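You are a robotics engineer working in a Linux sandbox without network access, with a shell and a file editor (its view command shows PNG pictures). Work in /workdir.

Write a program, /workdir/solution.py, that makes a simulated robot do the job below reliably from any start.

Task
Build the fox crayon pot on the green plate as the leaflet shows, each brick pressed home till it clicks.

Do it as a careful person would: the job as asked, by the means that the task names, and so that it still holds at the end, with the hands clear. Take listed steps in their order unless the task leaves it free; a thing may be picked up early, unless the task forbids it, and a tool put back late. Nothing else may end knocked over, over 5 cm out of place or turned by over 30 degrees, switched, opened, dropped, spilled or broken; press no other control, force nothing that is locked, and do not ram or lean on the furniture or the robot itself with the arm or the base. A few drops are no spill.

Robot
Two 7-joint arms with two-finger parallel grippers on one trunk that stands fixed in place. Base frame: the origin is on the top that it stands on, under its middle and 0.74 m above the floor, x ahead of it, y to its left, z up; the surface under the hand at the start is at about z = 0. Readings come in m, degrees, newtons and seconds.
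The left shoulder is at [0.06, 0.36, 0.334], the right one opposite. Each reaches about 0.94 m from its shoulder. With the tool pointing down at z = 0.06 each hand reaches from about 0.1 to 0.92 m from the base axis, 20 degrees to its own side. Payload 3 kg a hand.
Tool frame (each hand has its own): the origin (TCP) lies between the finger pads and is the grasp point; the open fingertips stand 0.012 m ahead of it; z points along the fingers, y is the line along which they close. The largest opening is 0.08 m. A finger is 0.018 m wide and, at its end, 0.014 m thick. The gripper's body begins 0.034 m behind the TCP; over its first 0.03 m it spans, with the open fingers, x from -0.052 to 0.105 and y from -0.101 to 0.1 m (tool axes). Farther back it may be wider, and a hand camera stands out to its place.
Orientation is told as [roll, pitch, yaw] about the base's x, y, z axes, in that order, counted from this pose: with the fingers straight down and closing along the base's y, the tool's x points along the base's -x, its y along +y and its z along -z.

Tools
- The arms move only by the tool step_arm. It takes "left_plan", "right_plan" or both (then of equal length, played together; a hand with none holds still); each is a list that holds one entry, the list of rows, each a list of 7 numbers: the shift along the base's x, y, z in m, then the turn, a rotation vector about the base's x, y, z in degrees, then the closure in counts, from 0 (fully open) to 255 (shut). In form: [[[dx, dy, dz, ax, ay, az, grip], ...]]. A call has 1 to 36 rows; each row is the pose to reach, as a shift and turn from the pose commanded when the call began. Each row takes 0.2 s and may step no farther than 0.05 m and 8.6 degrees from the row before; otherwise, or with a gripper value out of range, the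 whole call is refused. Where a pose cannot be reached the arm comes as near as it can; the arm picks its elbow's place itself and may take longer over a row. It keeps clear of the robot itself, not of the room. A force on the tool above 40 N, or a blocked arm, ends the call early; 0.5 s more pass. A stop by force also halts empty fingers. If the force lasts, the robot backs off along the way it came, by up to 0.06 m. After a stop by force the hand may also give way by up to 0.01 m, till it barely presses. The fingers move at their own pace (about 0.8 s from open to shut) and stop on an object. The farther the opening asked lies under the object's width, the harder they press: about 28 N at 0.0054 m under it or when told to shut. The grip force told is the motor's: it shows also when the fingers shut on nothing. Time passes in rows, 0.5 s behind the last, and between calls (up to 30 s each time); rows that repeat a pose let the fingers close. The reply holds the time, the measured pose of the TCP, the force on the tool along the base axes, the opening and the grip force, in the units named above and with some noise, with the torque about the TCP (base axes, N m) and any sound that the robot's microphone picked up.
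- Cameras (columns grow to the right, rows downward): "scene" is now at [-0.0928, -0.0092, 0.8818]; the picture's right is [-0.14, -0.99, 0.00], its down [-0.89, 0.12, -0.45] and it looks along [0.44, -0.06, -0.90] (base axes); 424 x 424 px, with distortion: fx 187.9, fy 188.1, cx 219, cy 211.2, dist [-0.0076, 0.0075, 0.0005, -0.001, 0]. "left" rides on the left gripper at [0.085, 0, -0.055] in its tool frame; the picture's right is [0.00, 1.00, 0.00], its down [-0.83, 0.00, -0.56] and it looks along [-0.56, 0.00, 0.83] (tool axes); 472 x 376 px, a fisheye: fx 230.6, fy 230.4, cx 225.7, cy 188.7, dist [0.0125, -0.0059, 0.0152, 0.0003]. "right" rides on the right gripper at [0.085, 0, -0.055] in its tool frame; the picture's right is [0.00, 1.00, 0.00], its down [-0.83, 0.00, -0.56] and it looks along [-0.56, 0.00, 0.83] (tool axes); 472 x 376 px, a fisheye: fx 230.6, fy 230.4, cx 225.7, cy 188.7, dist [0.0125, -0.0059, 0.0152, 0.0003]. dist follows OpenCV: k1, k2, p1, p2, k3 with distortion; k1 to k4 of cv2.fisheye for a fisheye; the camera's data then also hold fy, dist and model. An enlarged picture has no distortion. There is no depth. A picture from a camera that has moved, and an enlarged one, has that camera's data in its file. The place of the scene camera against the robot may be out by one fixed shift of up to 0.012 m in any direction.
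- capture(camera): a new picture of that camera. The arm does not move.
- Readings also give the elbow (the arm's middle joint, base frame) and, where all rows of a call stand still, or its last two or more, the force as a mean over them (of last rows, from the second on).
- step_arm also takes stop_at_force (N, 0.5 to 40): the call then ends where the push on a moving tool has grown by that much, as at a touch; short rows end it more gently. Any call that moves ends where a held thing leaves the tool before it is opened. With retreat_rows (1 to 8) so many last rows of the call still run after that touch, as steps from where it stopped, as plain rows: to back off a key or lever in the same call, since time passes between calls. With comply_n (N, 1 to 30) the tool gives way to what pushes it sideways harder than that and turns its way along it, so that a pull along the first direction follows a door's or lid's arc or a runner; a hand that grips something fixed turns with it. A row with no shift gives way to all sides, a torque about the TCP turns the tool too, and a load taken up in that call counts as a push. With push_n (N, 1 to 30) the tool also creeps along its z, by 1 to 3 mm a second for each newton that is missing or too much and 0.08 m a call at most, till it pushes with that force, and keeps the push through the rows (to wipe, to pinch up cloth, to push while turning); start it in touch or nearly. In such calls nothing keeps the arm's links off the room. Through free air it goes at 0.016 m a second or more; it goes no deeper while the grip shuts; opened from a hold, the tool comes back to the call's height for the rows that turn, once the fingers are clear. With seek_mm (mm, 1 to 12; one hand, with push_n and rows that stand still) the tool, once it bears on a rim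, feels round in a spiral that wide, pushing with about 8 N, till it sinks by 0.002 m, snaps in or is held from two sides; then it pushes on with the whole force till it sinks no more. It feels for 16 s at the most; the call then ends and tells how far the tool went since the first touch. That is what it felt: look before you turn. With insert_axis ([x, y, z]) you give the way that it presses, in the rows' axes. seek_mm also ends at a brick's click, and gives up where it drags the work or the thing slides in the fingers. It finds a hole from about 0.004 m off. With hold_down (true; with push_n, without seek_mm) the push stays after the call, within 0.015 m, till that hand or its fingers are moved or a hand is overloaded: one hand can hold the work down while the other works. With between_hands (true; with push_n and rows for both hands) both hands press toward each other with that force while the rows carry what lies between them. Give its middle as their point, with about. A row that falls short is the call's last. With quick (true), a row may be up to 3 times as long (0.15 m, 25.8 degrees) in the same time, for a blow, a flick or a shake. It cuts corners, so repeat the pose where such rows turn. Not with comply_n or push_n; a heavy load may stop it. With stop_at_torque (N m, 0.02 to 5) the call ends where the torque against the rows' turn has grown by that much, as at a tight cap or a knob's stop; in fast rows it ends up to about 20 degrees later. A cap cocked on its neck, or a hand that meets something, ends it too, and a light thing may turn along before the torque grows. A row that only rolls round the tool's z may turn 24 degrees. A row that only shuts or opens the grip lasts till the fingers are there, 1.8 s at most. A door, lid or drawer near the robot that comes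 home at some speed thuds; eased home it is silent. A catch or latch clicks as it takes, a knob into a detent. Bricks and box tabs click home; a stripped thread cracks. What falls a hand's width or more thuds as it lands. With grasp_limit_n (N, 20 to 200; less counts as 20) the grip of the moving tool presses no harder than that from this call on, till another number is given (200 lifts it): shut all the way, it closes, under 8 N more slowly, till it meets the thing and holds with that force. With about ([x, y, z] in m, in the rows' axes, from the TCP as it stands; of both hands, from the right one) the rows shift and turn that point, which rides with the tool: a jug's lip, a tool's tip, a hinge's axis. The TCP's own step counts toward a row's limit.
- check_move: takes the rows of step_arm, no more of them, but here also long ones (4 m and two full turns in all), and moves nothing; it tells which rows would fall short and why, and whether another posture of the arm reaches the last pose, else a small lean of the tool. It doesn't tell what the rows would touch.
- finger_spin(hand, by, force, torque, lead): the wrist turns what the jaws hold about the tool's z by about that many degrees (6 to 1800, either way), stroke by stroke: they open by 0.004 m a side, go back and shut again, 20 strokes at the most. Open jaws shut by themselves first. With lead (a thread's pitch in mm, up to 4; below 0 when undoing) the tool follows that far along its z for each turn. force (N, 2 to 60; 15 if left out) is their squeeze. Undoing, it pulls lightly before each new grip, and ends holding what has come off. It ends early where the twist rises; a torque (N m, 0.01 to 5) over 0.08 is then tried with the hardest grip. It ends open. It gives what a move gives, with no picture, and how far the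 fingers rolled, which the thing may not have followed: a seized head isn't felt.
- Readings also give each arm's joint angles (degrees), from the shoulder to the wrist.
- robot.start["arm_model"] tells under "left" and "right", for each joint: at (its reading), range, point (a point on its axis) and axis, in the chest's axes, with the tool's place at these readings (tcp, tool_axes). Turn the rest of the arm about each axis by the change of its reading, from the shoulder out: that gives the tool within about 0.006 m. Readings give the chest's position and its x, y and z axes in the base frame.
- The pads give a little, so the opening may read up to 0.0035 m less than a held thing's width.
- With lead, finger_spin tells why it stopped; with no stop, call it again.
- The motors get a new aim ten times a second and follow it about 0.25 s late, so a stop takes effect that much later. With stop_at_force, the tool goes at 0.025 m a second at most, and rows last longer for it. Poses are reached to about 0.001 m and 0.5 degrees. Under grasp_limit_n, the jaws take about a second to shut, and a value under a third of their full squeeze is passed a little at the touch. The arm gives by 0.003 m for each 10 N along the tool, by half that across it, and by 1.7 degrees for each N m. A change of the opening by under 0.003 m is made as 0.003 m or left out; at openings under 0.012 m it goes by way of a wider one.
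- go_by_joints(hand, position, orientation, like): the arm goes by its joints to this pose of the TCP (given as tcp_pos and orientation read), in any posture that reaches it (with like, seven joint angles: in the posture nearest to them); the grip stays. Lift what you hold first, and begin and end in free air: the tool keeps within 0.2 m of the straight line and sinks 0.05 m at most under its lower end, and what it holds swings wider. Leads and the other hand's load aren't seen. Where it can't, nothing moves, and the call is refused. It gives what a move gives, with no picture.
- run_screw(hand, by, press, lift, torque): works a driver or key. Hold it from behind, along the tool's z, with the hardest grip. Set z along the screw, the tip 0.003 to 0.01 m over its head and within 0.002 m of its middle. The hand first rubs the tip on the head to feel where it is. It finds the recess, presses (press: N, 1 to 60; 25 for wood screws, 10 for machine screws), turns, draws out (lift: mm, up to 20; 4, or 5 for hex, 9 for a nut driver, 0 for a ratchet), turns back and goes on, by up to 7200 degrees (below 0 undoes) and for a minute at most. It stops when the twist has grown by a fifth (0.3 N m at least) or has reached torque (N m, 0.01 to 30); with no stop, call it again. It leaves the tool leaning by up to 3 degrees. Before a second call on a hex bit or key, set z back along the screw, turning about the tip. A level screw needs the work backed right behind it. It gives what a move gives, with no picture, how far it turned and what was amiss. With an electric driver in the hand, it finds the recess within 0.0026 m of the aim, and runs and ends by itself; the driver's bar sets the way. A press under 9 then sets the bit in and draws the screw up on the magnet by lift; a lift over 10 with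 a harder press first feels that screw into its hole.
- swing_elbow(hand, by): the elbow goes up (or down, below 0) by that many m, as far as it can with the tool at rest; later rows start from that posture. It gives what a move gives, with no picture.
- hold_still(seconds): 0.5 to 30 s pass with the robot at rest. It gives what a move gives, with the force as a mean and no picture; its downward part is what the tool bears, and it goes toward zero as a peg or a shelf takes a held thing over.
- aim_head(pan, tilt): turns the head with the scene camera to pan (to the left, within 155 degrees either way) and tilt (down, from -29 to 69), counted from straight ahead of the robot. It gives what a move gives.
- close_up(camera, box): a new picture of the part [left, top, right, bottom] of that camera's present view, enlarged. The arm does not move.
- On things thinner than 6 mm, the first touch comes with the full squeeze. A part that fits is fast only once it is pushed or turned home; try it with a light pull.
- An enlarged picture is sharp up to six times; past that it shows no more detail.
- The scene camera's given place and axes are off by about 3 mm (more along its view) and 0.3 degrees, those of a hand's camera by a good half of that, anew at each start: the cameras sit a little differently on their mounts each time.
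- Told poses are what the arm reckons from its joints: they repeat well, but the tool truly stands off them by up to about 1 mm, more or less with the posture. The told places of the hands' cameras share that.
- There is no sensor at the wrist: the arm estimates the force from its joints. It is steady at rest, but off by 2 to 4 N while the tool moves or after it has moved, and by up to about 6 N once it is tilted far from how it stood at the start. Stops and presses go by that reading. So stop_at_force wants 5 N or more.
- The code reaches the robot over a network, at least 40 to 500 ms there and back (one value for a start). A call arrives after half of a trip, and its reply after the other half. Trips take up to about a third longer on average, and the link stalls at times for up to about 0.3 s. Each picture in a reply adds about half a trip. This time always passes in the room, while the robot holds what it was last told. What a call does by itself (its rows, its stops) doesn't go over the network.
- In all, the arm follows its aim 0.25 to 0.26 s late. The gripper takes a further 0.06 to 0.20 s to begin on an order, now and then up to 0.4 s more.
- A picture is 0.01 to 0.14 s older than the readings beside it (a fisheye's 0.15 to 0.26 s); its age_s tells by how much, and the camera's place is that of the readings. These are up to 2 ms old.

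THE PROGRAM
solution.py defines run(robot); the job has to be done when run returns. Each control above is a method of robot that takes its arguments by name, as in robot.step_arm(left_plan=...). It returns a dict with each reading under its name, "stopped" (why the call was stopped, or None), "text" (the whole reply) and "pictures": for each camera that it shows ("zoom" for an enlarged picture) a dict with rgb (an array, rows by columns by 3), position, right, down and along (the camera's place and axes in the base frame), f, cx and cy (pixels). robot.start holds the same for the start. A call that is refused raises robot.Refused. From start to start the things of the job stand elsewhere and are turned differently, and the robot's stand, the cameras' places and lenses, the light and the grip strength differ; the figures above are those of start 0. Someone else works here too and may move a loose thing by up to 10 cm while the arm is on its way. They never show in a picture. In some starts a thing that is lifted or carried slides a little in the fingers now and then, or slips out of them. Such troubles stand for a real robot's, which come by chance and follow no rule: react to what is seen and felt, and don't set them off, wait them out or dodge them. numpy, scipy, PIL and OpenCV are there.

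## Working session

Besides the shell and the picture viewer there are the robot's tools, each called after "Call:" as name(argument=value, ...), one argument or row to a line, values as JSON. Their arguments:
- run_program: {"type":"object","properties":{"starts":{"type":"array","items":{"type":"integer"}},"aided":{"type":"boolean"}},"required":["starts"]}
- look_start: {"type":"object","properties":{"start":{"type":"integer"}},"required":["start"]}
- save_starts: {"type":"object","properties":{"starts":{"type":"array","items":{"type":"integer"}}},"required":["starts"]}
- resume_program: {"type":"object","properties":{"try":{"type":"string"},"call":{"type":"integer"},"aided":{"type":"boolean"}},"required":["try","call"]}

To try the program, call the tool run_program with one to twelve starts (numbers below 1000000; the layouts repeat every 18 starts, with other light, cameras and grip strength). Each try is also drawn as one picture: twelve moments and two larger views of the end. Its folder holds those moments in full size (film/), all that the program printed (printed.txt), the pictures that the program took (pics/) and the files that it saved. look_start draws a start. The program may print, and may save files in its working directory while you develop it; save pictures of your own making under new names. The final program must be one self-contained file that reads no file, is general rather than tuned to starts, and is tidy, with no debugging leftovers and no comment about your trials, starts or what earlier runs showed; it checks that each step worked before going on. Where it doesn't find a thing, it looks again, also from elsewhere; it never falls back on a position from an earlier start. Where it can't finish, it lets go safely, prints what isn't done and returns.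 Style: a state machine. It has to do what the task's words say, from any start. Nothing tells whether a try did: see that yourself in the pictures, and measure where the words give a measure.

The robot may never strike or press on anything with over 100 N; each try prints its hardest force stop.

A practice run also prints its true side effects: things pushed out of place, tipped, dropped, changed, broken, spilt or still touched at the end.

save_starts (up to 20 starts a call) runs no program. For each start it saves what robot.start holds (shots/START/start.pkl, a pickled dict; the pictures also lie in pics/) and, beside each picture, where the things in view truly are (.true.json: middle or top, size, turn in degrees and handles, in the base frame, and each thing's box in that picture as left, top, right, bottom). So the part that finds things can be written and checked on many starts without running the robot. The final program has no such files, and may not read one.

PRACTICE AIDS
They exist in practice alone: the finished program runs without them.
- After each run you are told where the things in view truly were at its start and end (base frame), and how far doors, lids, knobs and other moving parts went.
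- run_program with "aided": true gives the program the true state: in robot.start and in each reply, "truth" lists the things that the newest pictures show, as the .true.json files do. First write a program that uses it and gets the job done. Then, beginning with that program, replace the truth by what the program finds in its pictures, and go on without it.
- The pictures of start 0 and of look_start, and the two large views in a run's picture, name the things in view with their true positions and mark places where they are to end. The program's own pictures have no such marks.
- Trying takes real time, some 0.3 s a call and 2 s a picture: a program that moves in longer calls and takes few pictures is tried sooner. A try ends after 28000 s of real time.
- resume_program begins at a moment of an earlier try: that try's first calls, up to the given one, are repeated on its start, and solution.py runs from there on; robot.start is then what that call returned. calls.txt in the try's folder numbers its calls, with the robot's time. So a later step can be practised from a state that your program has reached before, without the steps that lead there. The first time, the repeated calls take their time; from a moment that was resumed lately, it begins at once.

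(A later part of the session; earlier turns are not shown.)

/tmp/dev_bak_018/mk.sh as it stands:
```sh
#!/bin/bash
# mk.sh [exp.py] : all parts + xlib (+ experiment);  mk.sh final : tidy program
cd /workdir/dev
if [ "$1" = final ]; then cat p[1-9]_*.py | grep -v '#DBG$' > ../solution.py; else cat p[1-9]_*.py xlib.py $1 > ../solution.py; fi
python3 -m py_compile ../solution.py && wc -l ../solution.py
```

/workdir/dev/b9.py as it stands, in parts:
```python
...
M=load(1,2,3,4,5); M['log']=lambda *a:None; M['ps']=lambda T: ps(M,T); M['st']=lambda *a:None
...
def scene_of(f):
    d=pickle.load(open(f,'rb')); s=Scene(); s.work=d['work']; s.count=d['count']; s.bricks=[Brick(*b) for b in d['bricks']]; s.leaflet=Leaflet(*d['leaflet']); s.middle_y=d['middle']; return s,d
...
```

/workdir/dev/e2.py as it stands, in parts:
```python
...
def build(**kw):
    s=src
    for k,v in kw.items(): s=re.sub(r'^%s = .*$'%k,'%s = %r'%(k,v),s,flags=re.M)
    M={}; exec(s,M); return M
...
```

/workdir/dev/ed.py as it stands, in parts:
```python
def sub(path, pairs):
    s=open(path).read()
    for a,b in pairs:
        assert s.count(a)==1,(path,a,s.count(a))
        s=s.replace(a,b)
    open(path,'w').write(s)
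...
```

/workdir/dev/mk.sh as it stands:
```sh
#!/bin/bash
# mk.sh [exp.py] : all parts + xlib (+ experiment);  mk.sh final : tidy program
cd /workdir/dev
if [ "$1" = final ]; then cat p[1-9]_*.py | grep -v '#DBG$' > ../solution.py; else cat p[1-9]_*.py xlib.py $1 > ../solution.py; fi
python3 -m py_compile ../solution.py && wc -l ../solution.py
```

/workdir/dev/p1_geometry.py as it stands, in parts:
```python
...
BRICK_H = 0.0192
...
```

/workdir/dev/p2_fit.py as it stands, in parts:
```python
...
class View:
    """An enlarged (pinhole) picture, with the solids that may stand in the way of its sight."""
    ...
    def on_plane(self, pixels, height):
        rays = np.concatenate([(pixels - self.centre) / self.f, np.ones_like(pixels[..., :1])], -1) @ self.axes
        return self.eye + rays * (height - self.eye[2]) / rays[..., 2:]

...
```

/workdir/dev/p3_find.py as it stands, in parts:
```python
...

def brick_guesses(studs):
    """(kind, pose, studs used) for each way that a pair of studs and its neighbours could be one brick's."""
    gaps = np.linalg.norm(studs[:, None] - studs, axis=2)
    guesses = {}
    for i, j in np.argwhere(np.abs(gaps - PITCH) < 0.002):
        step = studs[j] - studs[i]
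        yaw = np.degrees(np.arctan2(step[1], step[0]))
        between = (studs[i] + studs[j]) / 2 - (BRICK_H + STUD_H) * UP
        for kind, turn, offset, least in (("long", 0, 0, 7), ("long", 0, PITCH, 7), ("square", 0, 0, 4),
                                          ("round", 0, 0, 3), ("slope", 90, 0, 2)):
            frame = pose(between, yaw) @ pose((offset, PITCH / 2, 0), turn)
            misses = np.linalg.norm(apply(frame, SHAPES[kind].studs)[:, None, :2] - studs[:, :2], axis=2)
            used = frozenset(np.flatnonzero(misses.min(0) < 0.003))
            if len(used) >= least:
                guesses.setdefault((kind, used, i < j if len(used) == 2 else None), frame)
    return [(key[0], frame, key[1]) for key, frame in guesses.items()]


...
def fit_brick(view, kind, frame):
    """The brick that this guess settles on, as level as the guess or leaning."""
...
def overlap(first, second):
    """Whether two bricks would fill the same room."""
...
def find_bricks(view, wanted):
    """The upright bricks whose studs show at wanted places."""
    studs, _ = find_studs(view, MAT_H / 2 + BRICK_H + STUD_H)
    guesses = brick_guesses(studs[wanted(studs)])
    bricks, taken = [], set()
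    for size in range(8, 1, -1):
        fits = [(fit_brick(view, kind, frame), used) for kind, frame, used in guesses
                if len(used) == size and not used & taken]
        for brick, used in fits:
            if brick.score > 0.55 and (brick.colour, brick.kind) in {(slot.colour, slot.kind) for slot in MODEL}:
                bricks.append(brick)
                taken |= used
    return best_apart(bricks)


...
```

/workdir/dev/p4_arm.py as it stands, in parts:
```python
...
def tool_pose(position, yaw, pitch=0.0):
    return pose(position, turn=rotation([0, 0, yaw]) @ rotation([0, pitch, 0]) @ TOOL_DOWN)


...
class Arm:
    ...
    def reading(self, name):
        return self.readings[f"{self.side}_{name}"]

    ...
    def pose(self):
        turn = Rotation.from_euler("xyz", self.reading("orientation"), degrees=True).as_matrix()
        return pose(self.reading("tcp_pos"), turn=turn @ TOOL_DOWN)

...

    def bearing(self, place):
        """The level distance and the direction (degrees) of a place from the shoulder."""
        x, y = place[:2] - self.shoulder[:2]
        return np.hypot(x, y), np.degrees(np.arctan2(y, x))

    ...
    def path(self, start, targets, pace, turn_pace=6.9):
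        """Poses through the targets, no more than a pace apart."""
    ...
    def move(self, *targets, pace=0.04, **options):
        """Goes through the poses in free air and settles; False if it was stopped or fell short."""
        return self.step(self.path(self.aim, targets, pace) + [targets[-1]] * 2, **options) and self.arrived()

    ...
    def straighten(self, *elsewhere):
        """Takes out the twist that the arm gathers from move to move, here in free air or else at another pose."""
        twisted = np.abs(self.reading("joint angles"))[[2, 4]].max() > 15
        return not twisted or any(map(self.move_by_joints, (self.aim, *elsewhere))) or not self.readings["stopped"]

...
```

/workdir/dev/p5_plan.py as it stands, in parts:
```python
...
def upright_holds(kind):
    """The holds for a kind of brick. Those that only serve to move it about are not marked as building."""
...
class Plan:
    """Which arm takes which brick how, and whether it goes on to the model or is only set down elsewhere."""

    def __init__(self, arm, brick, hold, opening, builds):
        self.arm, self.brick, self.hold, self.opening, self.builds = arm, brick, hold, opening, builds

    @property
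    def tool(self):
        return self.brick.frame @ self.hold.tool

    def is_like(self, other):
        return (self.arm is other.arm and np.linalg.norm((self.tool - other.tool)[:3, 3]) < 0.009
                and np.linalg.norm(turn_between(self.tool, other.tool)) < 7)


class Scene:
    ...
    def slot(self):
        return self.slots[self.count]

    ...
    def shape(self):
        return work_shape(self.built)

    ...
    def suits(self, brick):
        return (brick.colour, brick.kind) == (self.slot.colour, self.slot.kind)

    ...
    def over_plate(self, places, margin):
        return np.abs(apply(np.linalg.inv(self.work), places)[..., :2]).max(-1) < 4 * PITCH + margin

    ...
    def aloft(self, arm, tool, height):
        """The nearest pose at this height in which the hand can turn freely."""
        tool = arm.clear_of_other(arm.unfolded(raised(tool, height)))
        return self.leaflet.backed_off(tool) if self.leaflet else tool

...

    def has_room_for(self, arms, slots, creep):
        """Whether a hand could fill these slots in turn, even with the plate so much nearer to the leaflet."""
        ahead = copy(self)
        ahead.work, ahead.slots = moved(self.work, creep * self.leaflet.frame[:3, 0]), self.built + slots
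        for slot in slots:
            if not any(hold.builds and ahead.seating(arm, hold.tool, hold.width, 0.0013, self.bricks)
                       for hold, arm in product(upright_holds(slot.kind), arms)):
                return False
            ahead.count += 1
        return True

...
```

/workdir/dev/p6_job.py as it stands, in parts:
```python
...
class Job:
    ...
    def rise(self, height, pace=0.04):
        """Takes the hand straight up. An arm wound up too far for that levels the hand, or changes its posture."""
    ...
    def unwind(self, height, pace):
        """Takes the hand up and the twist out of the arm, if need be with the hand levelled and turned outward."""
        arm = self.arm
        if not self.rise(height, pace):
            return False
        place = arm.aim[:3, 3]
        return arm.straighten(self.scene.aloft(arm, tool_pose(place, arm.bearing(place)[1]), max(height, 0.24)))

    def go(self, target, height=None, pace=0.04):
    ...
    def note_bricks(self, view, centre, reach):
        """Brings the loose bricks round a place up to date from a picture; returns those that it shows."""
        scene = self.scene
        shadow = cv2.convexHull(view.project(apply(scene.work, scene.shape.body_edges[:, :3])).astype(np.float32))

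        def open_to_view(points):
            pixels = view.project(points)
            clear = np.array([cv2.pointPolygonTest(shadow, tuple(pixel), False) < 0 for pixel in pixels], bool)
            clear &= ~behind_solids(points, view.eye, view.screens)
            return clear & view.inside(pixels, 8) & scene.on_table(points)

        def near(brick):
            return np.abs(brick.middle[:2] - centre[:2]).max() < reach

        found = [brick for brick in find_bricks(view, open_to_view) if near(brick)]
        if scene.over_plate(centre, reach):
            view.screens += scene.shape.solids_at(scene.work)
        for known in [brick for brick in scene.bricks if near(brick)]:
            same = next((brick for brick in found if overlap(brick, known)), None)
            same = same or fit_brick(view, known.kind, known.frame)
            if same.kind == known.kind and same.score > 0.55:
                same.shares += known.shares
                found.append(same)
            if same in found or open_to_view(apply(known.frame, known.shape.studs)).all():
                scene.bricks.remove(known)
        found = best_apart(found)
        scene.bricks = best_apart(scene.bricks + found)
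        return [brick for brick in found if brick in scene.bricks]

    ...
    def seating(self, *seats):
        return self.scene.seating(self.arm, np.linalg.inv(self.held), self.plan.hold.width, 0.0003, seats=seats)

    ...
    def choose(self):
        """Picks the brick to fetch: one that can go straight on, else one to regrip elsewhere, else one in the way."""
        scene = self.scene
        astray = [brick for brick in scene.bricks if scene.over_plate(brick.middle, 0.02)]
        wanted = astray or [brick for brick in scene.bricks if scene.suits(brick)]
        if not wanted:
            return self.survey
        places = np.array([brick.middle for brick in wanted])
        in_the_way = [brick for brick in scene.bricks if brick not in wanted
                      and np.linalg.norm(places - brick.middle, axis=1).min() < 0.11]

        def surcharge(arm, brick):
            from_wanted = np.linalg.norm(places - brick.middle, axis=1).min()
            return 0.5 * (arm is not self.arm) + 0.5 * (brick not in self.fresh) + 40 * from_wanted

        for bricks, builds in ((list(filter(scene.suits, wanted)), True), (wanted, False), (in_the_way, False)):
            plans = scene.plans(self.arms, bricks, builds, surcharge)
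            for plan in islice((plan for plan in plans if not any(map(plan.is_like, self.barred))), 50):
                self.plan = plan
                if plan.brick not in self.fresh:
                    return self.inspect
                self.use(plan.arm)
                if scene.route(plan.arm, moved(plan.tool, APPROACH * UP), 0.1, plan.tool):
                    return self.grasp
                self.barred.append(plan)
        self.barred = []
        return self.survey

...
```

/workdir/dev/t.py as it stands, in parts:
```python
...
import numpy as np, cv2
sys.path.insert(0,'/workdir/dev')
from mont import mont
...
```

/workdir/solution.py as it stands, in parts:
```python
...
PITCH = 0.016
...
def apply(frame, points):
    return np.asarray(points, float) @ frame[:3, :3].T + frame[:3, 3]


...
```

View /tmp/m.png

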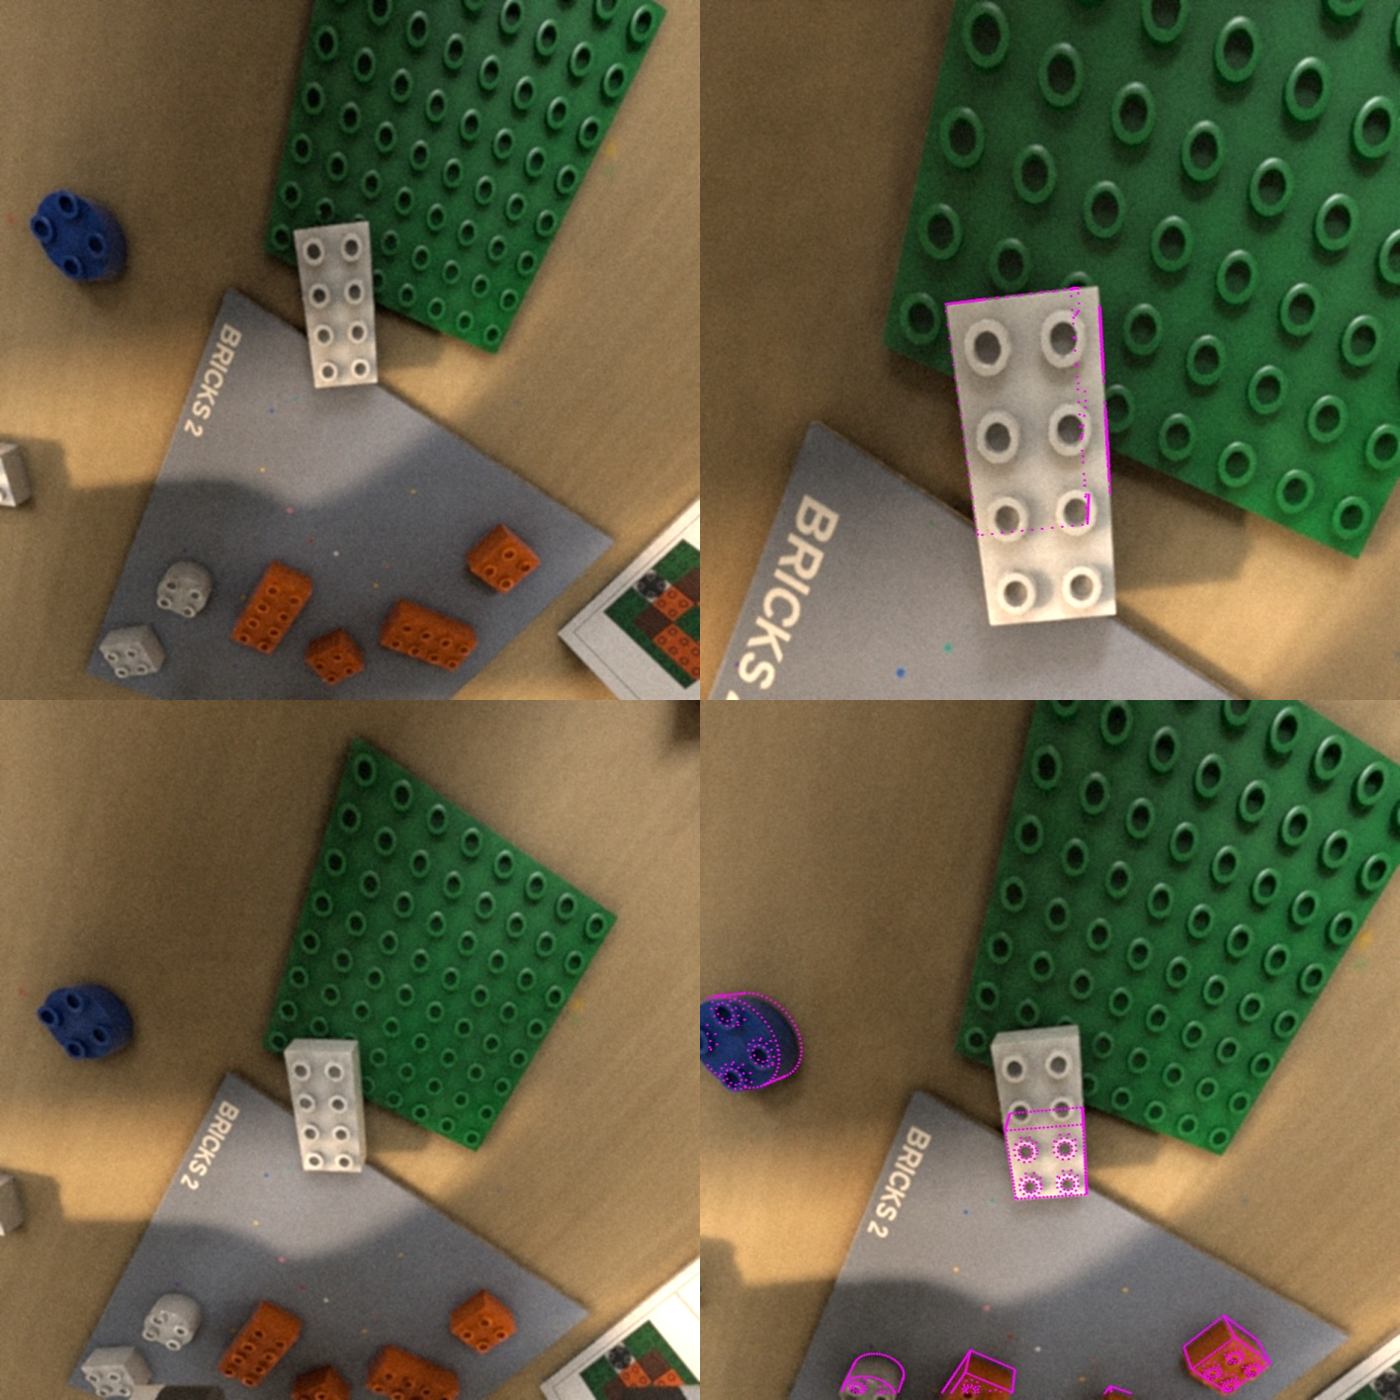

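```bash
cd /workdir/dev; mkdir -p bak/pre048; cp p[1-6]_*.py bak/pre048/; cat > /tmp/e.py <<'EOF'
import sys; sys.path.insert(0,'/workdir/dev')
from ed import *
sub('/workdir/dev/p3_find.py',[
('''def brick_guesses(studs):
    """(kind, pose, studs used) for each way that a pair of studs and its neighbours could be one brick's."""''',
'''def brick_guesses(studs, wanted):
    """(kind, pose, studs used) for each way that a pair of wanted studs and its neighbours could be one brick's."""'''),
('''    for i, j in np.argwhere(np.abs(gaps - PITCH) < 0.002):''',
'''    for i, j in np.argwhere((np.abs(gaps - PITCH) < 0.002) & wanted & wanted[:, None]):'''),
('''    guesses = brick_guesses(studs[wanted(studs)])''','''    guesses = brick_guesses(studs, wanted(studs))'''),
])
sub('/workdir/dev/p6_job.py',[
('''            same = next((brick for brick in found if overlap(brick, known)), None)
            same = same or fit_brick(view, known.kind, known.frame)
            if same.kind == known.kind and same.score > 0.55:
                same.shares += known.shares
                found.append(same)
            if same in found or open_to_view(apply(known.frame, known.shape.studs)).all():
''','''            there = [brick for brick in found if overlap(brick, known)]
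            same = next((brick for brick in there if brick.kind == known.kind), None)
            same = same or fit_brick(view, known.kind, known.frame)
            if same.score > 0.55:
                same.shares += known.shares
                found.append(same)
            if there or same in found or open_to_view(apply(known.frame, known.shape.studs)).all():
'''),
('''        """Takes the hand up and the twist out of the arm, if need be with the hand levelled and turned outward."""
        arm = self.arm
        if not self.rise(height, pace):
            return False
        place = arm.aim[:3, 3]
        return arm.straighten(self.scene.aloft(arm, tool_pose(place, arm.bearing(place)[1]), max(height, 0.24)))
''','''        """Takes the hand up and the twist out of the arm; if need be higher up, or levelled and turned outward."""
        arm = self.arm
        for each in height + np.array([0, 0.07, 0.14]):
            if not self.rise(each, pace):
                return False
            place = arm.aim[:3, 3]
            if not arm.straighten(self.scene.aloft(arm, tool_pose(place, arm.bearing(place)[1]), max(each, 0.24))):
                return False
            if not arm.twisted:
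                break
        return True
'''),
('''        astray = [brick for brick in scene.bricks if scene.over_plate(brick.middle, 0.02)]
        wanted = astray or [brick for brick in scene.bricks if scene.suits(brick)]
''','''        wanted = scene.astray(self.arms) or [brick for brick in scene.bricks if scene.suits(brick)]
'''),
])
sub('/workdir/dev/p4_arm.py',[
('''    def bearing(self, place):''','''    @property
    def twisted(self):
        """Whether the upper arm or the forearm is turned about its length, as they come to be from move to move."""
        return np.abs(self.reading("joint angles"))[[2, 4]].max() > 15

    def bearing(self, place):'''),
('''        """Takes out the twist that the arm gathers from move to move, here in free air or else at another pose."""
        twisted = np.abs(self.reading("joint angles"))[[2, 4]].max() > 15
        return not twisted or any(''','''        """Takes the twist out of the arm, here in free air or else at another pose; False if that was stopped."""
        return not self.twisted or any('''),
])
sub('/workdir/dev/p5_plan.py',[
('''    def has_room_for(self, arms, slots, creep):''','''    def can_seat(self, arms, without):
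        """Whether a hand has room to put the present brick on, were these loose bricks gone."""
        return any(hold.builds and self.seating(arm, hold.tool, hold.width, 0.0013, without)
                   for hold, arm in product(upright_holds(self.slot.kind), arms))

    def astray(self, arms):
        """The loose bricks on the plate, and those so near to it that they leave the hand no room to build."""
        rings = [[brick for brick in self.bricks if self.over_plate(brick.middle, margin)]
                 for margin in (0.02, 0.04, 0.07)]
        return next((bricks for bricks in rings if self.can_seat(arms, bricks)), rings[0])

    def has_room_for(self, arms, slots, creep):'''),
('''        for slot in slots:
            if not any(hold.builds and ahead.seating(arm, hold.tool, hold.width, 0.0013, self.bricks)
                       for hold, arm in product(upright_holds(slot.kind), arms)):
                return False
''','''        for _ in slots:
            if not ahead.can_seat(arms, self.bricks):
                return False
'''),
])
EOF
python3 /tmp/e.py; ./mk.sh final; awk 'length>120' ../solution.py; cat exp_drop.py; cat xlib.py; cat t.py
```

```text
2139 ../solution.py

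_carry = Job.carry
_done = set()
def carry(self):
    arm, scene = self.arm, self.scene
    if scene.count in _done:
        return _carry(self)
    _done.add(scene.count)
    rng = np.random.default_rng(int(abs(scene.middle_y) * 1e5) + scene.count)
    way = scene.seating(arm, np.linalg.inv(self.held), self.plan.hold.width, 0.0003)
    if way is None:
        return _carry(self)
    self.seat = way[1]
    hover = self.hover()
    part = rng.choice([0.3, 0.5, 0.7, 0.8, 0.9, 1.0])
    spot = hover.copy(); spot[:2, 3] = part * hover[:2, 3] + (1 - part) * arm.aim[:2, 3]
    if part < 0.75:
        spot = tool_pose(spot[:3, 3] + 0.02 * UP, arm.bearing(spot[:3, 3])[1], rng.choice([-30, 40, 50]))
    ok = self.go(spot, spot[2, 3], CARRYING_PACE)
    log("SABOTAGE", scene.count, part, ok, ps(arm.pose @ self.held))
    arm.set_fingers(self.plan.hold.width + 0.01)
    return self.slipped
Job.carry = carry
import time
LOG=open('log.txt','w'); T0=time.time(); NPIC=[0]; ELB={'left':0.4,'right':0.4}
def log(*a): print(*a,file=LOG,flush=True)
def ps(T): return '(%.2f %.2f %.2f) y%.2f t(%.2f %.2f)'%(*(T[:3,3]*1000),yaw_of(T),np.degrees(np.arcsin(T[0,2])),np.degrees(np.arcsin(T[1,2])))
def st(a,r):
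    miss=np.linalg.norm(a.pose[:3,3]-a.aim[:3,3])*1000
    f=a.reading('force'); e=a.reading('elbow')[1]*a.sign
    if e>ELB[a.side]+0.02: ELB[a.side]=e; log('      elbow',a.side,a.reading('elbow'),a.reading('tcp_pos'))
    if r['stopped'] or r.get('heard') or miss>2.5 or np.linalg.norm(f)>7:
        log('      ',r['clock'],a.side,a.reading('tcp_pos'),'miss %.1f'%miss,'F',f,'w',a.opening,r.get('heard') or '',(r['stopped'] or '')[:150],a.reading('joint angles') if miss>5 else '')
def save(name,view,items,pts=None,s=1.5):
    im=cv2.resize(np.clip(view.rgb[:,:,::-1]*1.2,0,255).astype(np.uint8),None,fx=s,fy=s,interpolation=cv2.INTER_CUBIC)
    P=[apply(T,seen_edges(view,shape,T,5000)[0][:,:3]) for shape,T in items]+([pts] if pts is not None else [])
    for k,q in enumerate(P):
        for p in view.project(q):
            cv2.circle(im,tuple(np.rint(((p+0.5)*s-0.5)*16).astype(int).tolist()),10,(255,0,255) if k!=1 else (255,255,0),-1,cv2.LINE_AA,4)
    NPIC[0]+=1; cv2.imwrite('%03d_%s.jpg'%(NPIC[0],name),im); log('      pic %03d'%NPIC[0]) if 0 else None
def dump(name,view,scene,*more):
    import pickle
    pic=dict(rgb=view.rgb,position=view.eye,right=view.axes[0],down=view.axes[1],along=view.axes[2],f=view.f,cx=view.centre[0],cy=view.centre[1])
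    NPIC[0]+=1
    pickle.dump(dict(pic=pic,screens=view.screens,work=scene.work,count=scene.count,bricks=[(b.kind,b.frame,b.score,b.shares) for b in scene.bricks],leaflet=(scene.leaflet.frame,scene.leaflet.half_width),middle=scene.middle_y,more=more),open('%03d_%s.pkl'%(NPIC[0],name),'wb'))
import json,glob,sys,time
import numpy as np, cv2
sys.path.insert(0,'/workdir/dev')
from mont import mont
def loadpic(f):
    j=json.load(open(f[:-3]+'json')); j['rgb']=cv2.imread(f)[:,:,::-1].copy(); return j
def draw(M,view,items,s=2,gain=1.0):
    im=cv2.resize(np.clip(view.rgb[:,:,::-1]*gain,0,255).astype(np.uint8),None,fx=s,fy=s,interpolation=cv2.INTER_CUBIC)
    for shape,T in items:
        e,_=M['seen_edges'](view,shape,T,5000)
        for p in view.project(M['apply'](T,e[:,:3])):
            cv2.circle(im,tuple(np.rint(((p+0.5)*s-0.5)*16).astype(int)),14,(255,0,255),-1,cv2.LINE_AA,4)
    return im
def load(*parts):
    M={}
    import glob
    for f in sorted(glob.glob('/workdir/dev/p[0-9]*.py')):
        if not parts or int(f.split('/')[-1][1]) in parts: exec(compile(open(f).read(),f,'exec'),M)
    return M
def ps(M,T): return '(%.2f %.2f %.2f) yaw %.2f tilt(%.2f %.2f)'%(*(T[:3,3]*1000),M['yaw_of'](T),np.degrees(T[0,2]),np.degrees(T[1,2]))
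```

```bash
cd /workdir/dev; export OMP_NUM_THREADS=1; cat > b17.py <<'EOF'
from b9 import *
exec(compile(open('p6_job.py').read(),'p6','exec'),M)
for k in ('save','dump'): M[k]=lambda *a,**k:None
import sys
for f in sys.argv[1:]:
    s,d=scene_of(f); view=View(d['pic'],d['screens'][:7])
    j=M['Job'].__new__(M['Job']); j.scene=s
    c=view.on_plane(view.size/2,BRICK_H)
    print(f,np.round(c,3),d['more'][:2])
    cnt=lambda: sorted(Counter(b.colour+b.kind for b in s.bricks).items())
    print(' before',cnt()); t=time.time()
    got=j.note_bricks(view,c,0.115)
    print(' after ',cnt(),'%.1fs'%(time.time()-t))
    for b in got: print('    ',b.colour,b.kind,M['ps'](b.frame),'%.2f'%b.score)
EOF
python3 b17.py ../runs/047_start68/006_odd.pkl ../runs/047_start68/032_odd.pkl; ls ../runs/047_start70/*odd.pkl | wc -l; grep -n "417.41 244.76" ../runs/047_start70/log.txt; grep -n "FOUND\|SABOT\|^DONE" ../runs/047_start70/log.txt | cut -c1-140 | tail -22
```

```text
../runs/047_start68/006_odd.pkl [ 0.294 -0.044  0.019] ('white', 'long')
 before [('blackround', 1), ('blueround', 2), ('brownslope', 2), ('orangelong', 8), ('orangesquare', 3), ('whiteround', 1), ('whitesquare', 3)]
 after  [('blackround', 1), ('blueround', 2), ('brownslope', 2), ('orangelong', 8), ('orangesquare', 3), ('whitelong', 1), ('whiteround', 1), ('whitesquare', 2)] 4.5s
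     white long (281.09 -29.96 10.82) yaw 125.26 tilt(1.19 -5.44) 0.89
../runs/047_start68/032_odd.pkl [ 0.171 -0.122  0.019] ('white', 'long')
 before [('blackround', 1), ('blueround', 2), ('brownslope', 2), ('orangelong', 8), ('orangesquare', 3), ('whiteround', 1), ('whitesquare', 3)]
 after  [('blackround', 1), ('blueround', 2), ('brownslope', 2), ('orangelong', 8), ('orangesquare', 3), ('whitelong', 1), ('whiteround', 1), ('whitesquare', 2)] 1.1s
     white long (281.85 -29.44 10.64) yaw 125.69 tilt(-0.19 -3.08) 0.86
     white square (139.84 -208.99 0.22) yaw 22.56 tilt(0.37 0.48) 0.82
     blue round (164.70 -65.34 0.08) yaw 60.66 tilt(-0.01 -0.30) 0.81
     white round (269.02 -228.26 4.19) yaw 1.03 tilt(0.37 0.92) 0.80
131
952:inspect [('orange', 'square', '(417.41 244.76 3.68) y83.62 t(0.87 12.90)', np.float64(0.76))]
260:FOUND orange long (377.95 234.01 25.17) y-177.30 t(1.33 -33.89) tilt 146
279:FOUND orange long (173.02 182.38 21.89) y114.84 t(-0.04 0.16) tilt 180
302:DONE step 4: orange long brick at studs (6, 6) clicked 514.7
314:SABOTAGE 5 0.8 True (446.47 120.35 42.32) y82.90 t(0.38 -0.15)
325:FOUND orange long (446.73 119.44 28.86) y83.11 t(0.19 0.36) tilt 0
348:DONE step 4: orange long brick at studs (3, 7) clicked 573.5
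361:SABOTAGE 6 0.9 True (390.29 95.21 42.30) y173.10 t(0.30 -0.04)
370:FOUND orange long (381.40 48.22 27.85) y157.20 t(0.07 -0.12) tilt 180
393:DONE step 5: orange long brick at studs (6, 4) clicked 641.8
406:SABOTAGE 7 0.8 True (400.53 225.81 58.80) y-97.00 t(0.20 -0.02)
475:DONE step 5: orange long brick at studs (3, 3) clicked 1080.1
490:SABOTAGE 8 0.3 True (262.83 442.70 86.84) y-157.90 t(45.35 16.68)
568:FOUND orange long (416.67 238.31 65.57) y103.75 t(-76.49 3.57) tilt 103
650:FOUND orange long (397.98 237.70 57.39) y112.31 t(71.76 -0.73) tilt 72
693:DONE step 6: orange long brick at studs (2, 6) clicked 2598.3
778:SABOTAGE 9 0.9 True (437.27 103.95 58.82) y83.10 t(-0.09 0.11)
843:DONE step 6: orange long brick at studs (5, 7) clicked 3573.2
856:SABOTAGE 10 0.5 True (342.05 361.82 86.69) y0.30 t(49.90 0.23)
881:DONE step 7: black round brick at studs (4, 1) clicked 3626.0
939:SABOTAGE 11 0.9 True (410.24 92.10 59.40) y173.30 t(-0.10 0.01)
949:FOUND orange long (402.01 68.23 24.65) y173.55 t(-2.53 -21.61) tilt 158
1066:DONE step 8: orange long brick at studs (6, 6) clicked 4857.0
```

```bash
cd /workdir/dev; ./mk.sh final; cp ../solution.py bak/final_048.py; ./mk.sh exp_drop.py
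```

```text
2139 ../solution.py
2222 ../solution.py
```

Call:
run_program(
  starts=[68,71,82],
)

```text
start 68: the program ran to its end; ended at 3682 s after 1651 calls; force stops 0; side effects: none; picture: runs/048_start68/film.png
truly, at the start (base frame, m): green base plate middle [0.29, 0.045, 0.005], turned -81.0 degrees; white two-by-four brick middle [0.331, -0.119, 0.018], turned 88.0 degrees; white two-by-two brick middle [0.254, -0.304, 0.018], turned -139.0 degrees; orange two-by-two brick middle [0.39, -0.232, 0.018], turned 153.0 degrees; orange two-by-four brick middle [0.421, -0.326, 0.018], turned -53.0 degrees; orange two-by-four brick middle [0.465, 0.361, 0.018], turned -48.0 degrees; orange two-by-four brick middle [0.44, -0.179, 0.018], turned -175.0 degrees; orange two-by-four brick middle [0.381, 0.466, 0.018], turned -92.0 degrees; orange two-by-four brick middle [0.32, 0.215, 0.018], turned -134.0 degrees; orange two-by-four brick middle [0.328, -0.215, 0.018], turned -91.0 degrees; black round brick middle [0.386, 0.368, 0.018], turned 144.0 degrees; orange two-by-two brick middle [0.264, 0.445, 0.018], turned -2.0 degrees; orange two-by-four brick middle [0.315, 0.43, 0.018], turned -88.0 degrees; orange two-by-four brick middle [0.382, 0.289, 0.018], turned -91.0 degrees; orange two-by-two brick middle [0.444, -0.1, 0.018], turned 82.0 degrees; blue round brick middle [0.165, -0.066, 0.012], turned 151.0 degrees
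truly, at the end (base frame, m): green base plate middle [0.301, 0.042, 0.005], turned -80.0 degrees; white two-by-four brick middle [0.269, 0.037, 0.018], turned 10.0 degrees; white two-by-two brick middle [0.28, 0.071, 0.018], turned -80.0 degrees; white two-by-two brick middle [0.291, 0.008, 0.018], turned 10.0 degrees; orange two-by-two brick middle [0.311, 0.077, 0.018], turned -80.0 degrees; orange two-by-four brick middle [0.351, 0.035, 0.037], turned -80.0 degrees; orange two-by-four brick middle [0.346, 0.066, 0.018], turned -80.0 degrees; orange two-by-four brick middle [0.306, 0.011, 0.037], turned -170.0 degrees; orange two-by-four brick middle [0.346, 0.066, 0.057], turned -80.0 degrees; orange two-by-four brick middle [0.338, 0.016, 0.018], turned -170.0 degrees; orange two-by-four brick middle [0.283, 0.055, 0.037], turned -80.0 degrees; black round brick middle [0.254, 0.034, 0.037], turned 10.0 degrees; orange two-by-two brick middle [0.285, 0.04, 0.057], turned 10.0 degrees; orange two-by-four brick middle [0.338, 0.016, 0.057], turned -170.0 degrees; orange two-by-four brick middle [0.327, 0.079, 0.037], turned 10.0 degrees; orange two-by-two brick middle [0.311, 0.077, 0.057], turned 100.0 degrees
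Stopped: finding the brick did not work in 3 tries. Not done: step 11: brown slope brick at studs (6, 3), and the 1 bricks after it.

start 71: the program ran to its end; ended at 1885 s after 963 calls; force stops 3, the hardest at 54 N; side effects: none; picture: runs/048_start71/film.png
truly, at the start (base frame, m): green base plate middle [0.273, 0.177, 0.005], turned -164.0 degrees; white two-by-four brick middle [0.319, -0.013, 0.018], turned 89.0 degrees; white two-by-two brick middle [0.226, -0.13, 0.018], turned -34.0 degrees; white two-by-two brick middle [0.225, -0.063, 0.018], turned -78.0 degrees; orange two-by-two brick middle [0.466, -0.02, 0.018], turned -90.0 degrees; orange two-by-four brick middle [0.384, 0.0, 0.018], turned 149.0 degrees; orange two-by-four brick middle [0.318, 0.374, 0.018], turned -91.0 degrees; orange two-by-four brick middle [0.462, -0.106, 0.018], turned 117.0 degrees; orange two-by-four brick middle [0.206, 0.492, 0.016], turned -177.0 degrees; orange two-by-four brick middle [0.237, 0.402, 0.018], turned -68.0 degrees; orange two-by-four brick middle [0.341, -0.109, 0.018], turned 125.0 degrees; black round brick middle [0.343, 0.493, 0.018], turned -175.0 degrees; orange two-by-two brick middle [0.471, 0.423, 0.018], turned -1.0 degrees; orange two-by-four brick middle [0.44, 0.549, 0.018], turned -60.0 degrees; orange two-by-four brick middle [0.38, 0.403, 0.018], turned 93.0 degrees; orange two-by-two brick middle [0.338, -0.194, 0.018], turned -163.0 degrees
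truly, at the end (base frame, m): green base plate middle [0.278, 0.179, 0.005], turned -165.0 degrees; white two-by-four brick middle [0.247, 0.171, 0.018], turned -165.0 degrees; white two-by-two brick middle [0.271, 0.144, 0.018], turned -165.0 degrees; orange two-by-two brick middle [0.441, 0.244, 0.012], turned 29.0 degrees; orange two-by-four brick middle [0.317, 0.156, 0.018], turned 15.0 degrees; orange two-by-four brick middle [0.301, 0.218, 0.037], turned -165.0 degrees; orange two-by-four brick middle [0.329, 0.175, 0.037], turned -75.0 degrees; orange two-by-four brick middle [0.317, 0.156, 0.057], turned -165.0 degrees; orange two-by-four brick middle [0.432, 0.188, 0.012], turned 9.0 degrees; orange two-by-four brick middle [0.32, 0.206, 0.018], turned 105.0 degrees; black round brick middle [0.232, 0.166, 0.037], turned 15.0 degrees; orange two-by-two brick middle [0.285, 0.214, 0.018], turned -165.0 degrees; orange two-by-four brick middle [0.259, 0.19, 0.037], turned -75.0 degrees; orange two-by-four brick middle [0.286, 0.148, 0.037], turned 15.0 degrees; orange two-by-two brick middle [0.338, -0.194, 0.018], turned -163.0 degrees; blue round brick middle [0.14, -0.097, 0.012], turned -38.0 degrees
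Stopped: putting the brick down did not work in 6 tries. Not done: step 8: orange long brick at studs (3, 7), and the 7 bricks after it.

start 82: the program ran to its end; ended at 847 s after 657 calls; force stops 0; side effects: none; picture: runs/048_start82/film.png
truly, at the start (base frame, m): green base plate middle [0.354, -0.029, 0.005], turned -12.0 degrees; white two-by-four brick middle [0.417, -0.172, 0.018], turned 8.0 degrees; white two-by-two brick middle [0.406, -0.228, 0.018], turned -128.0 degrees; white two-by-two brick middle [0.089, -0.246, 0.012], turned 127.0 degrees; orange two-by-two brick middle [0.344, -0.286, 0.018], turned 105.0 degrees; orange two-by-four brick middle [0.273, -0.184, 0.018], turned -160.0 degrees; orange two-by-four brick middle [0.362, 0.129, 0.018], turned -19.0 degrees; orange two-by-four brick middle [0.261, -0.415, 0.018], turned -101.0 degrees; orange two-by-four brick middle [0.178, 0.198, 0.018], turned 46.0 degrees; orange two-by-four brick middle [0.414, 0.228, 0.018], turned 53.0 degrees; orange two-by-four brick middle [0.267, -0.308, 0.018], turned -90.0 degrees; black round brick middle [0.254, 0.187, 0.018], turned 4.0 degrees; orange two-by-two brick middle [0.268, 0.251, 0.018], turned -91.0 degrees; orange two-by-four brick middle [0.294, 0.323, 0.018], turned -84.0 degrees; orange two-by-four brick middle [0.33, 0.202, 0.018], turned 93.0 degrees; orange two-by-two brick middle [0.196, -0.33, 0.018], turned -116.0 degrees
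truly, at the end (base frame, m): green base plate middle [0.179, 0.065, 0.01], turned 30.0 degrees; white two-by-four brick middle [0.152, 0.048, 0.022], turned -150.0 degrees; white two-by-two brick middle [0.149, 0.084, 0.024], turned -59.0 degrees; white two-by-two brick middle [0.182, 0.029, 0.021], turned 30.0 degrees; orange two-by-two brick middle [0.177, 0.1, 0.025], turned -59.0 degrees; orange two-by-four brick middle [0.223, 0.053, 0.022], turned 31.0 degrees; orange two-by-four brick middle [0.229, 0.074, 0.043], turned -59.0 degrees; orange two-by-four brick middle [0.261, -0.415, 0.018], turned -101.0 degrees; orange two-by-four brick middle [0.177, 0.198, 0.018], turned 47.0 degrees; orange two-by-four brick middle [0.195, 0.036, 0.041], turned 31.0 degrees; orange two-by-four brick middle [0.157, 0.069, 0.043], turned -60.0 degrees; black round brick middle [0.225, 0.205, 0.018], turned -22.0 degrees; orange two-by-two brick middle [0.268, 0.251, 0.018], turned -91.0 degrees; orange two-by-four brick middle [0.277, 0.186, 0.022], turned 7.0 degrees; orange two-by-four brick middle [0.212, 0.103, 0.025], turned -59.0 degrees; orange two-by-two brick middle [0.196, -0.33, 0.018], turned -116.0 degrees
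Stopped: putting the brick down did not work in 6 tries. Not done: step 6: orange long brick at studs (5, 7), and the 11 bricks after it.
```

```bash
cd /workdir/runs; for s in 82 71; do f=048_start$s/log.txt; echo "=== $s"; n=$(grep -n '^SABOTAGE' $f | tail -1 | cut -d: -f1); tail -n +$n $f | grep -v 'would fall short\|joints\|measure\|^    [a-z]* [a-z]* (\|elbow\|gains' | cut -c1-190 | head -75; done
```

```text
=== 82
SABOTAGE 8 1.0 True (404.84 -52.87 59.39) y78.25 t(-0.06 0.21)
> slipped 735s
LOST (404.94 -53.07 59.39) y78.25 t(-0.06 0.21)
> seek 737s
      fallen (400.72 -43.55 63.33) y-20.76 t(12.12 77.84) 0.78 [0.82 0.   0.02 0.14 0.02]
      confirm (400.81 -40.08 62.41) y-4.10 t(7.00 82.98) 0.78 0.44
      confirm (406.15 -36.83 30.39) y-102.13 t(3.34 -0.98) 0.66 0.65
FOUND orange long (406.15 -36.83 30.39) y-102.13 t(3.34 -0.98) tilt 3
> choose 761s
> inspect 761s
inspect [('orange', 'square', '(406.25 -37.88 29.00) y77.87 t(2.83 -0.69)', np.float64(0.82))]
> choose 763s
> grasp 764s
grasp left MOVES orange square hold (0.00 0.00 20.20) y-90.00 t(0.00 0.00) w 31.7 open 47.7 stretch 0.455 wind 82
   close (406.79 -37.96 29.29) y77.79 t(2.57 -0.32) 0.82 [ 0.5 -0.1  0.3]
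       737.7 left [0.408, -0.039, 0.0628] miss 0.0 F [-1.7, -0.8, 0.8] w 0.0479  stopped in row 4 (left hand): the force on the tool changed by as much as was asked; the commanded pose now l
> choose 770s
> inspect 770s
inspect [('orange', 'square', '(407.46 -37.28 27.45) y77.36 t(0.30 -2.96)', np.float64(0.72))]
> choose 779s
> grasp 780s
grasp right MOVES orange square hold (0.00 0.00 20.20) y90.00 t(0.00 0.00) w 31.7 open 40.7 stretch 0.388 wind 80
   close (405.85 -36.86 28.47) y77.43 t(2.05 -3.40) 0.82 [-1.6  0.4  1. ]
       758.9 right [0.4069, -0.038, 0.0642] miss 0.0 F [-1.7, 0.3, 1.0] w 0.0409  stopped in row 4 (right hand): the force on the tool changed by as much as was asked; the commanded pose now
> choose 787s
> inspect 787s
inspect [('orange', 'square', '(407.18 -37.47 27.48) y77.23 t(0.61 -1.99)', np.float64(0.73))]
> choose 792s
> grasp 793s
grasp right MOVES orange square hold (0.00 0.00 20.20) y-90.00 t(0.00 0.00) w 31.7 open 40.7 stretch 0.391 wind -101
   close (406.86 -37.85 27.93) y77.20 t(2.07 -2.24) 0.83 [-0.3 -0.4  0.5]
       772.4 right [0.4076, -0.0384, 0.0638] miss 0.0 F [-2.0, 2.6, 0.4] w 0.0409  stopped in row 4 (right hand): the force on the tool changed by as much as was asked; the commanded pose no
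> choose 799s
> inspect 799s
inspect [('orange', 'square', '(407.15 -38.30 27.09) y76.97 t(0.93 -0.00)', np.float64(0.72))]
> choose 803s
> grasp 806s
grasp left MOVES orange square hold (0.00 0.00 20.20) y90.00 t(0.00 0.00) w 31.7 open 43.7 stretch 0.450 wind -99
   close (405.98 -37.55 27.97) y77.86 t(2.20 -2.46) 0.85 [-1.2  0.8  0.9]
       792.6 left [0.4069, -0.0383, 0.0634] miss 0.0 F [-0.7, 0.1, 0.6] w 0.0439  stopped in row 4 (left hand): the force on the tool changed by as much as was asked; the commanded pose now 
> choose 815s
> inspect 815s
inspect [('orange', 'square', '(406.47 -38.38 26.29) y77.82 t(1.41 -2.41)', np.float64(0.83))]
> choose 822s
> grasp 824s
grasp left MOVES orange square hold (-3.11 0.00 22.12) y180.00 t(-15.00 0.00) w 31.7 open 40.7 stretch 0.493 wind -8
   close (406.23 -38.48 27.64) y77.71 t(2.06 -1.94) 0.89 [-0.2 -0.1  1.4]
> set_down 830s
set_down (362.07 129.65 7.00) y142.65 t(0.00 -0.00)
       814.4 left [0.365, 0.1282, 0.0552] miss 0.0 F [-1.3, -0.3, -1.4] w 0.031  stopped in row 2 (left hand): the force on the tool changed by as much as was asked; the commanded pose now l
> set_down 840s
set_down (220.00 90.00 7.00) y120.62 t(0.00 0.00)
       818.9 left [0.2216, 0.087, 0.0546] miss 0.0 F [-1.3, -1.7, -0.9] w 0.031  stopped in row 2 (left hand): the force on the tool changed by as much as was asked; the commanded pose now l
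> set_down 849s
set_down (220.00 90.00 7.00) y120.62 t(0.00 0.00)
       822.2 left [0.2213, 0.0873, 0.0546] miss 0.0 F [0.7, -1.7, -0.5] w 0.031  stopped in row 2 (left hand): the force on the tool changed by as much as was asked; the commanded pose now l
> set_down 856s
set_down (220.00 90.00 7.00) y120.62 t(0.00 0.00)
       825.5 left [0.2216, 0.0871, 0.0542] miss 0.0 F [-0.4, -0.6, -0.4] w 0.031  stopped in row 2 (left hand): the force on the tool changed by as much as was asked; the commanded pose now 
> set_down 863s
set_down (220.00 90.00 7.00) y120.62 t(0.00 0.00)
       828.9 left [0.2218, 0.0872, 0.0542] miss 0.0 F [0.0, -1.6, -0.2] w 0.031  stopped in row 3 (left hand): the force on the tool changed by as much as was asked; the commanded pose now l
> set_down 870s
set_down (220.00 90.00 7.00) y120.62 t(0.00 0.00)
       832.2 left [0.2213, 0.0871, 0.054] miss 0.0 F [-1.1, -0.9, -0.5] w 0.031  stopped in row 3 (left hand): the force on the tool changed by as much as was asked; the commanded pose now l
> set_down 877s
set_down (220.00 90.00 7.00) y120.62 t(0.00 0.00)
       835.6 left [0.2215, 0.0878, 0.0541] miss 0.0 F [0.3, -0.3, 0.8] w 0.031 pop stopped in row 2 (left hand): the force on the tool changed by as much as was asked; the commanded pose now
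ERROR Traceback (most recent call last):
  File "solution.py", line 2171, in run
    state, errors = state(), 0
                    ~~~~~^^
  File "solution.py", line 1964, in set_down
    self.attempt("putting the brick down", 6)
    ~~~~~~~~~~~~^^^^^^^^^^^^^^^^^^^^^^^^^^^^^
=== 71
SABOTAGE 11 0.3 True (246.86 330.85 88.58) y81.53 t(34.59 -4.69)
> slipped 1957s
LOST (246.88 331.03 88.68) y81.03 t(34.54 -4.97)
> seek 1958s
      fallen (209.30 342.75 31.32) y123.77 t(-22.49 19.98) 0.47 [0.44 0.   0.25 0.54 0.  ]
      fallen (195.58 354.54 24.74) y-51.52 t(6.18 -3.03) 0.84 [0.52 0.   0.16 0.55 0.  ]
      confirm (195.79 353.62 25.16) y-51.24 t(6.71 -3.72) 0.84 0.83
FOUND orange long (195.79 353.62 25.16) y-51.24 t(6.71 -3.72) tilt 172
> choose 1975s
> inspect 1985s
inspect [('orange', 'long', '(398.88 228.69 23.56) y85.46 t(-0.59 -0.02)', np.float64(0.89))]
> choose 1993s
> grasp 2008s
grasp left MOVES orange long hold (0.00 1.65 5.96) y-90.00 t(0.00 24.41) w 63.7 open 79.7 stretch 0.381 wind -118
> set_down 2015s
set_down (390.87 -7.14 26.14) y-137.97 t(-41.16 46.89)
> seek 2032s
      fallen (392.63 -9.69 21.14) y-137.27 t(-42.73 47.27) 0.82 [1. 0. 0. 0. 0.]
      confirm (393.05 -9.93 21.01) y-137.27 t(-42.72 47.27) 0.82 0.86
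FOUND orange long (393.05 -9.93 21.01) y-137.27 t(-42.72 47.27) tilt 91
> choose 2041s
> inspect 2042s
inspect [('orange', 'long', '(392.37 -10.00 20.97) y-137.23 t(-42.76 47.23)', np.float64(0.74))]
> choose 2045s
> grasp 2047s
grasp left MOVES orange long hold (-0.00 3.64 11.27) y90.00 t(-0.00 65.39) w 63.7 open 79.7 stretch 0.356 wind 46
> set_down 2052s
set_down (319.77 -14.46 11.21) y-145.24 t(-8.70 12.60)
> slipped 2054s
LOST (385.47 -10.86 95.66) y-138.11 t(-41.51 47.56)
> seek 2055s
      fallen (385.44 -19.20 20.69) y-145.46 t(-34.54 55.46) 0.83 [1. 0. 0. 0. 0.]
      confirm (385.59 -18.77 21.38) y-145.39 t(-34.61 55.39) 0.83 0.85
FOUND orange long (385.59 -18.77 21.38) y-145.39 t(-34.61 55.39) tilt 90
> choose 2064s
> inspect 2065s
inspect [('orange', 'long', '(385.03 -19.50 20.76) y-145.57 t(-34.43 55.57)', np.float64(0.73))]
> choose 2068s
> grasp 2070s
grasp left MOVES orange long hold (-0.00 3.63 11.28) y90.00 t(-0.00 65.19) w 63.7 open 79.7 stretch 0.359 wind 39
> set_down 2074s
set_down (319.75 -14.43 11.15) y-145.24 t(-8.59 12.43)
> choose 2084s
> inspect 2084s
inspect [('orange', 'long', '(320.25 -15.24 4.44) y38.25 t(0.30 -0.06)', np.float64(0.87))]
> choose 2087s
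> grasp 2087s
grasp left builds orange long hold (0.00 0.00 20.20) y180.00 t(0.00 0.00) w 31.7 open 47.7 stretch 0.383 wind -42
   close (320.09 -15.14 5.69) y38.32 t(0.14 0.38) 0.95 [-0.2  0.1  1.3]
> carry 2093s
> enter 2097s
       1773.0 left [0.3161, 0.1559, 0.0678] miss 2.6 F [1.4, 1.8, 4.7] w 0.0307   
> press 2103s
       1776.2 left [0.3165, 0.1555, 0.0647] miss 2.2 F [2.3, -0.5, 2.9] w 0.0307 click  
> verify 2111s
DONE step 8: orange long brick at studs (6, 6) clicked 1779.3
> secure 2112s
> next_brick 2112s
NEXT step 8: orange long brick at studs (3, 7) 
> choose 2112s
> inspect 2114s
inspect [('orange', 'long', '(196.15 354.05 25.54) y-51.93 t(4.38 -0.97)', np.float64(0.85))]
> choose 2119s
> grasp 2122s
grasp left MOVES orange long hold (-0.00 -17.02 4.16) y-90.00 t(-0.00 -52.85) w 63.7 open 79.7 stretch 0.260 wind 81
   close (196.57 353.85 21.50) y-50.52 t(-0.48 7.97) 0.72 [ 0.4 -0.2 -4. ]
       1796.9 left [0.21, 0.3652, 0.0265] miss 0.0 F [1.9, -0.4, 0.4] w 0.0793  stopped in row 5 (left hand): the force on the tool changed by as much as was asked; the commanded pose now li
> choose 2127s
> inspect 2128s
inspect [('orange', 'long', '(196.32 354.09 25.46) y-51.86 t(4.31 -0.76)', np.float64(0.86))]
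> choose 2131s
> grasp 2134s
grasp left MOVES orange long hold (-0.00 -17.03 4.17) y-90.00 t(-0.00 -52.92) w 63.7 open 79.7 stretch 0.261 wind 81
   close (196.34 354.26 26.36) y-51.59 t(7.60 -2.28) 0.87 [0.  0.2 0.9]
> set_down 2140s
```

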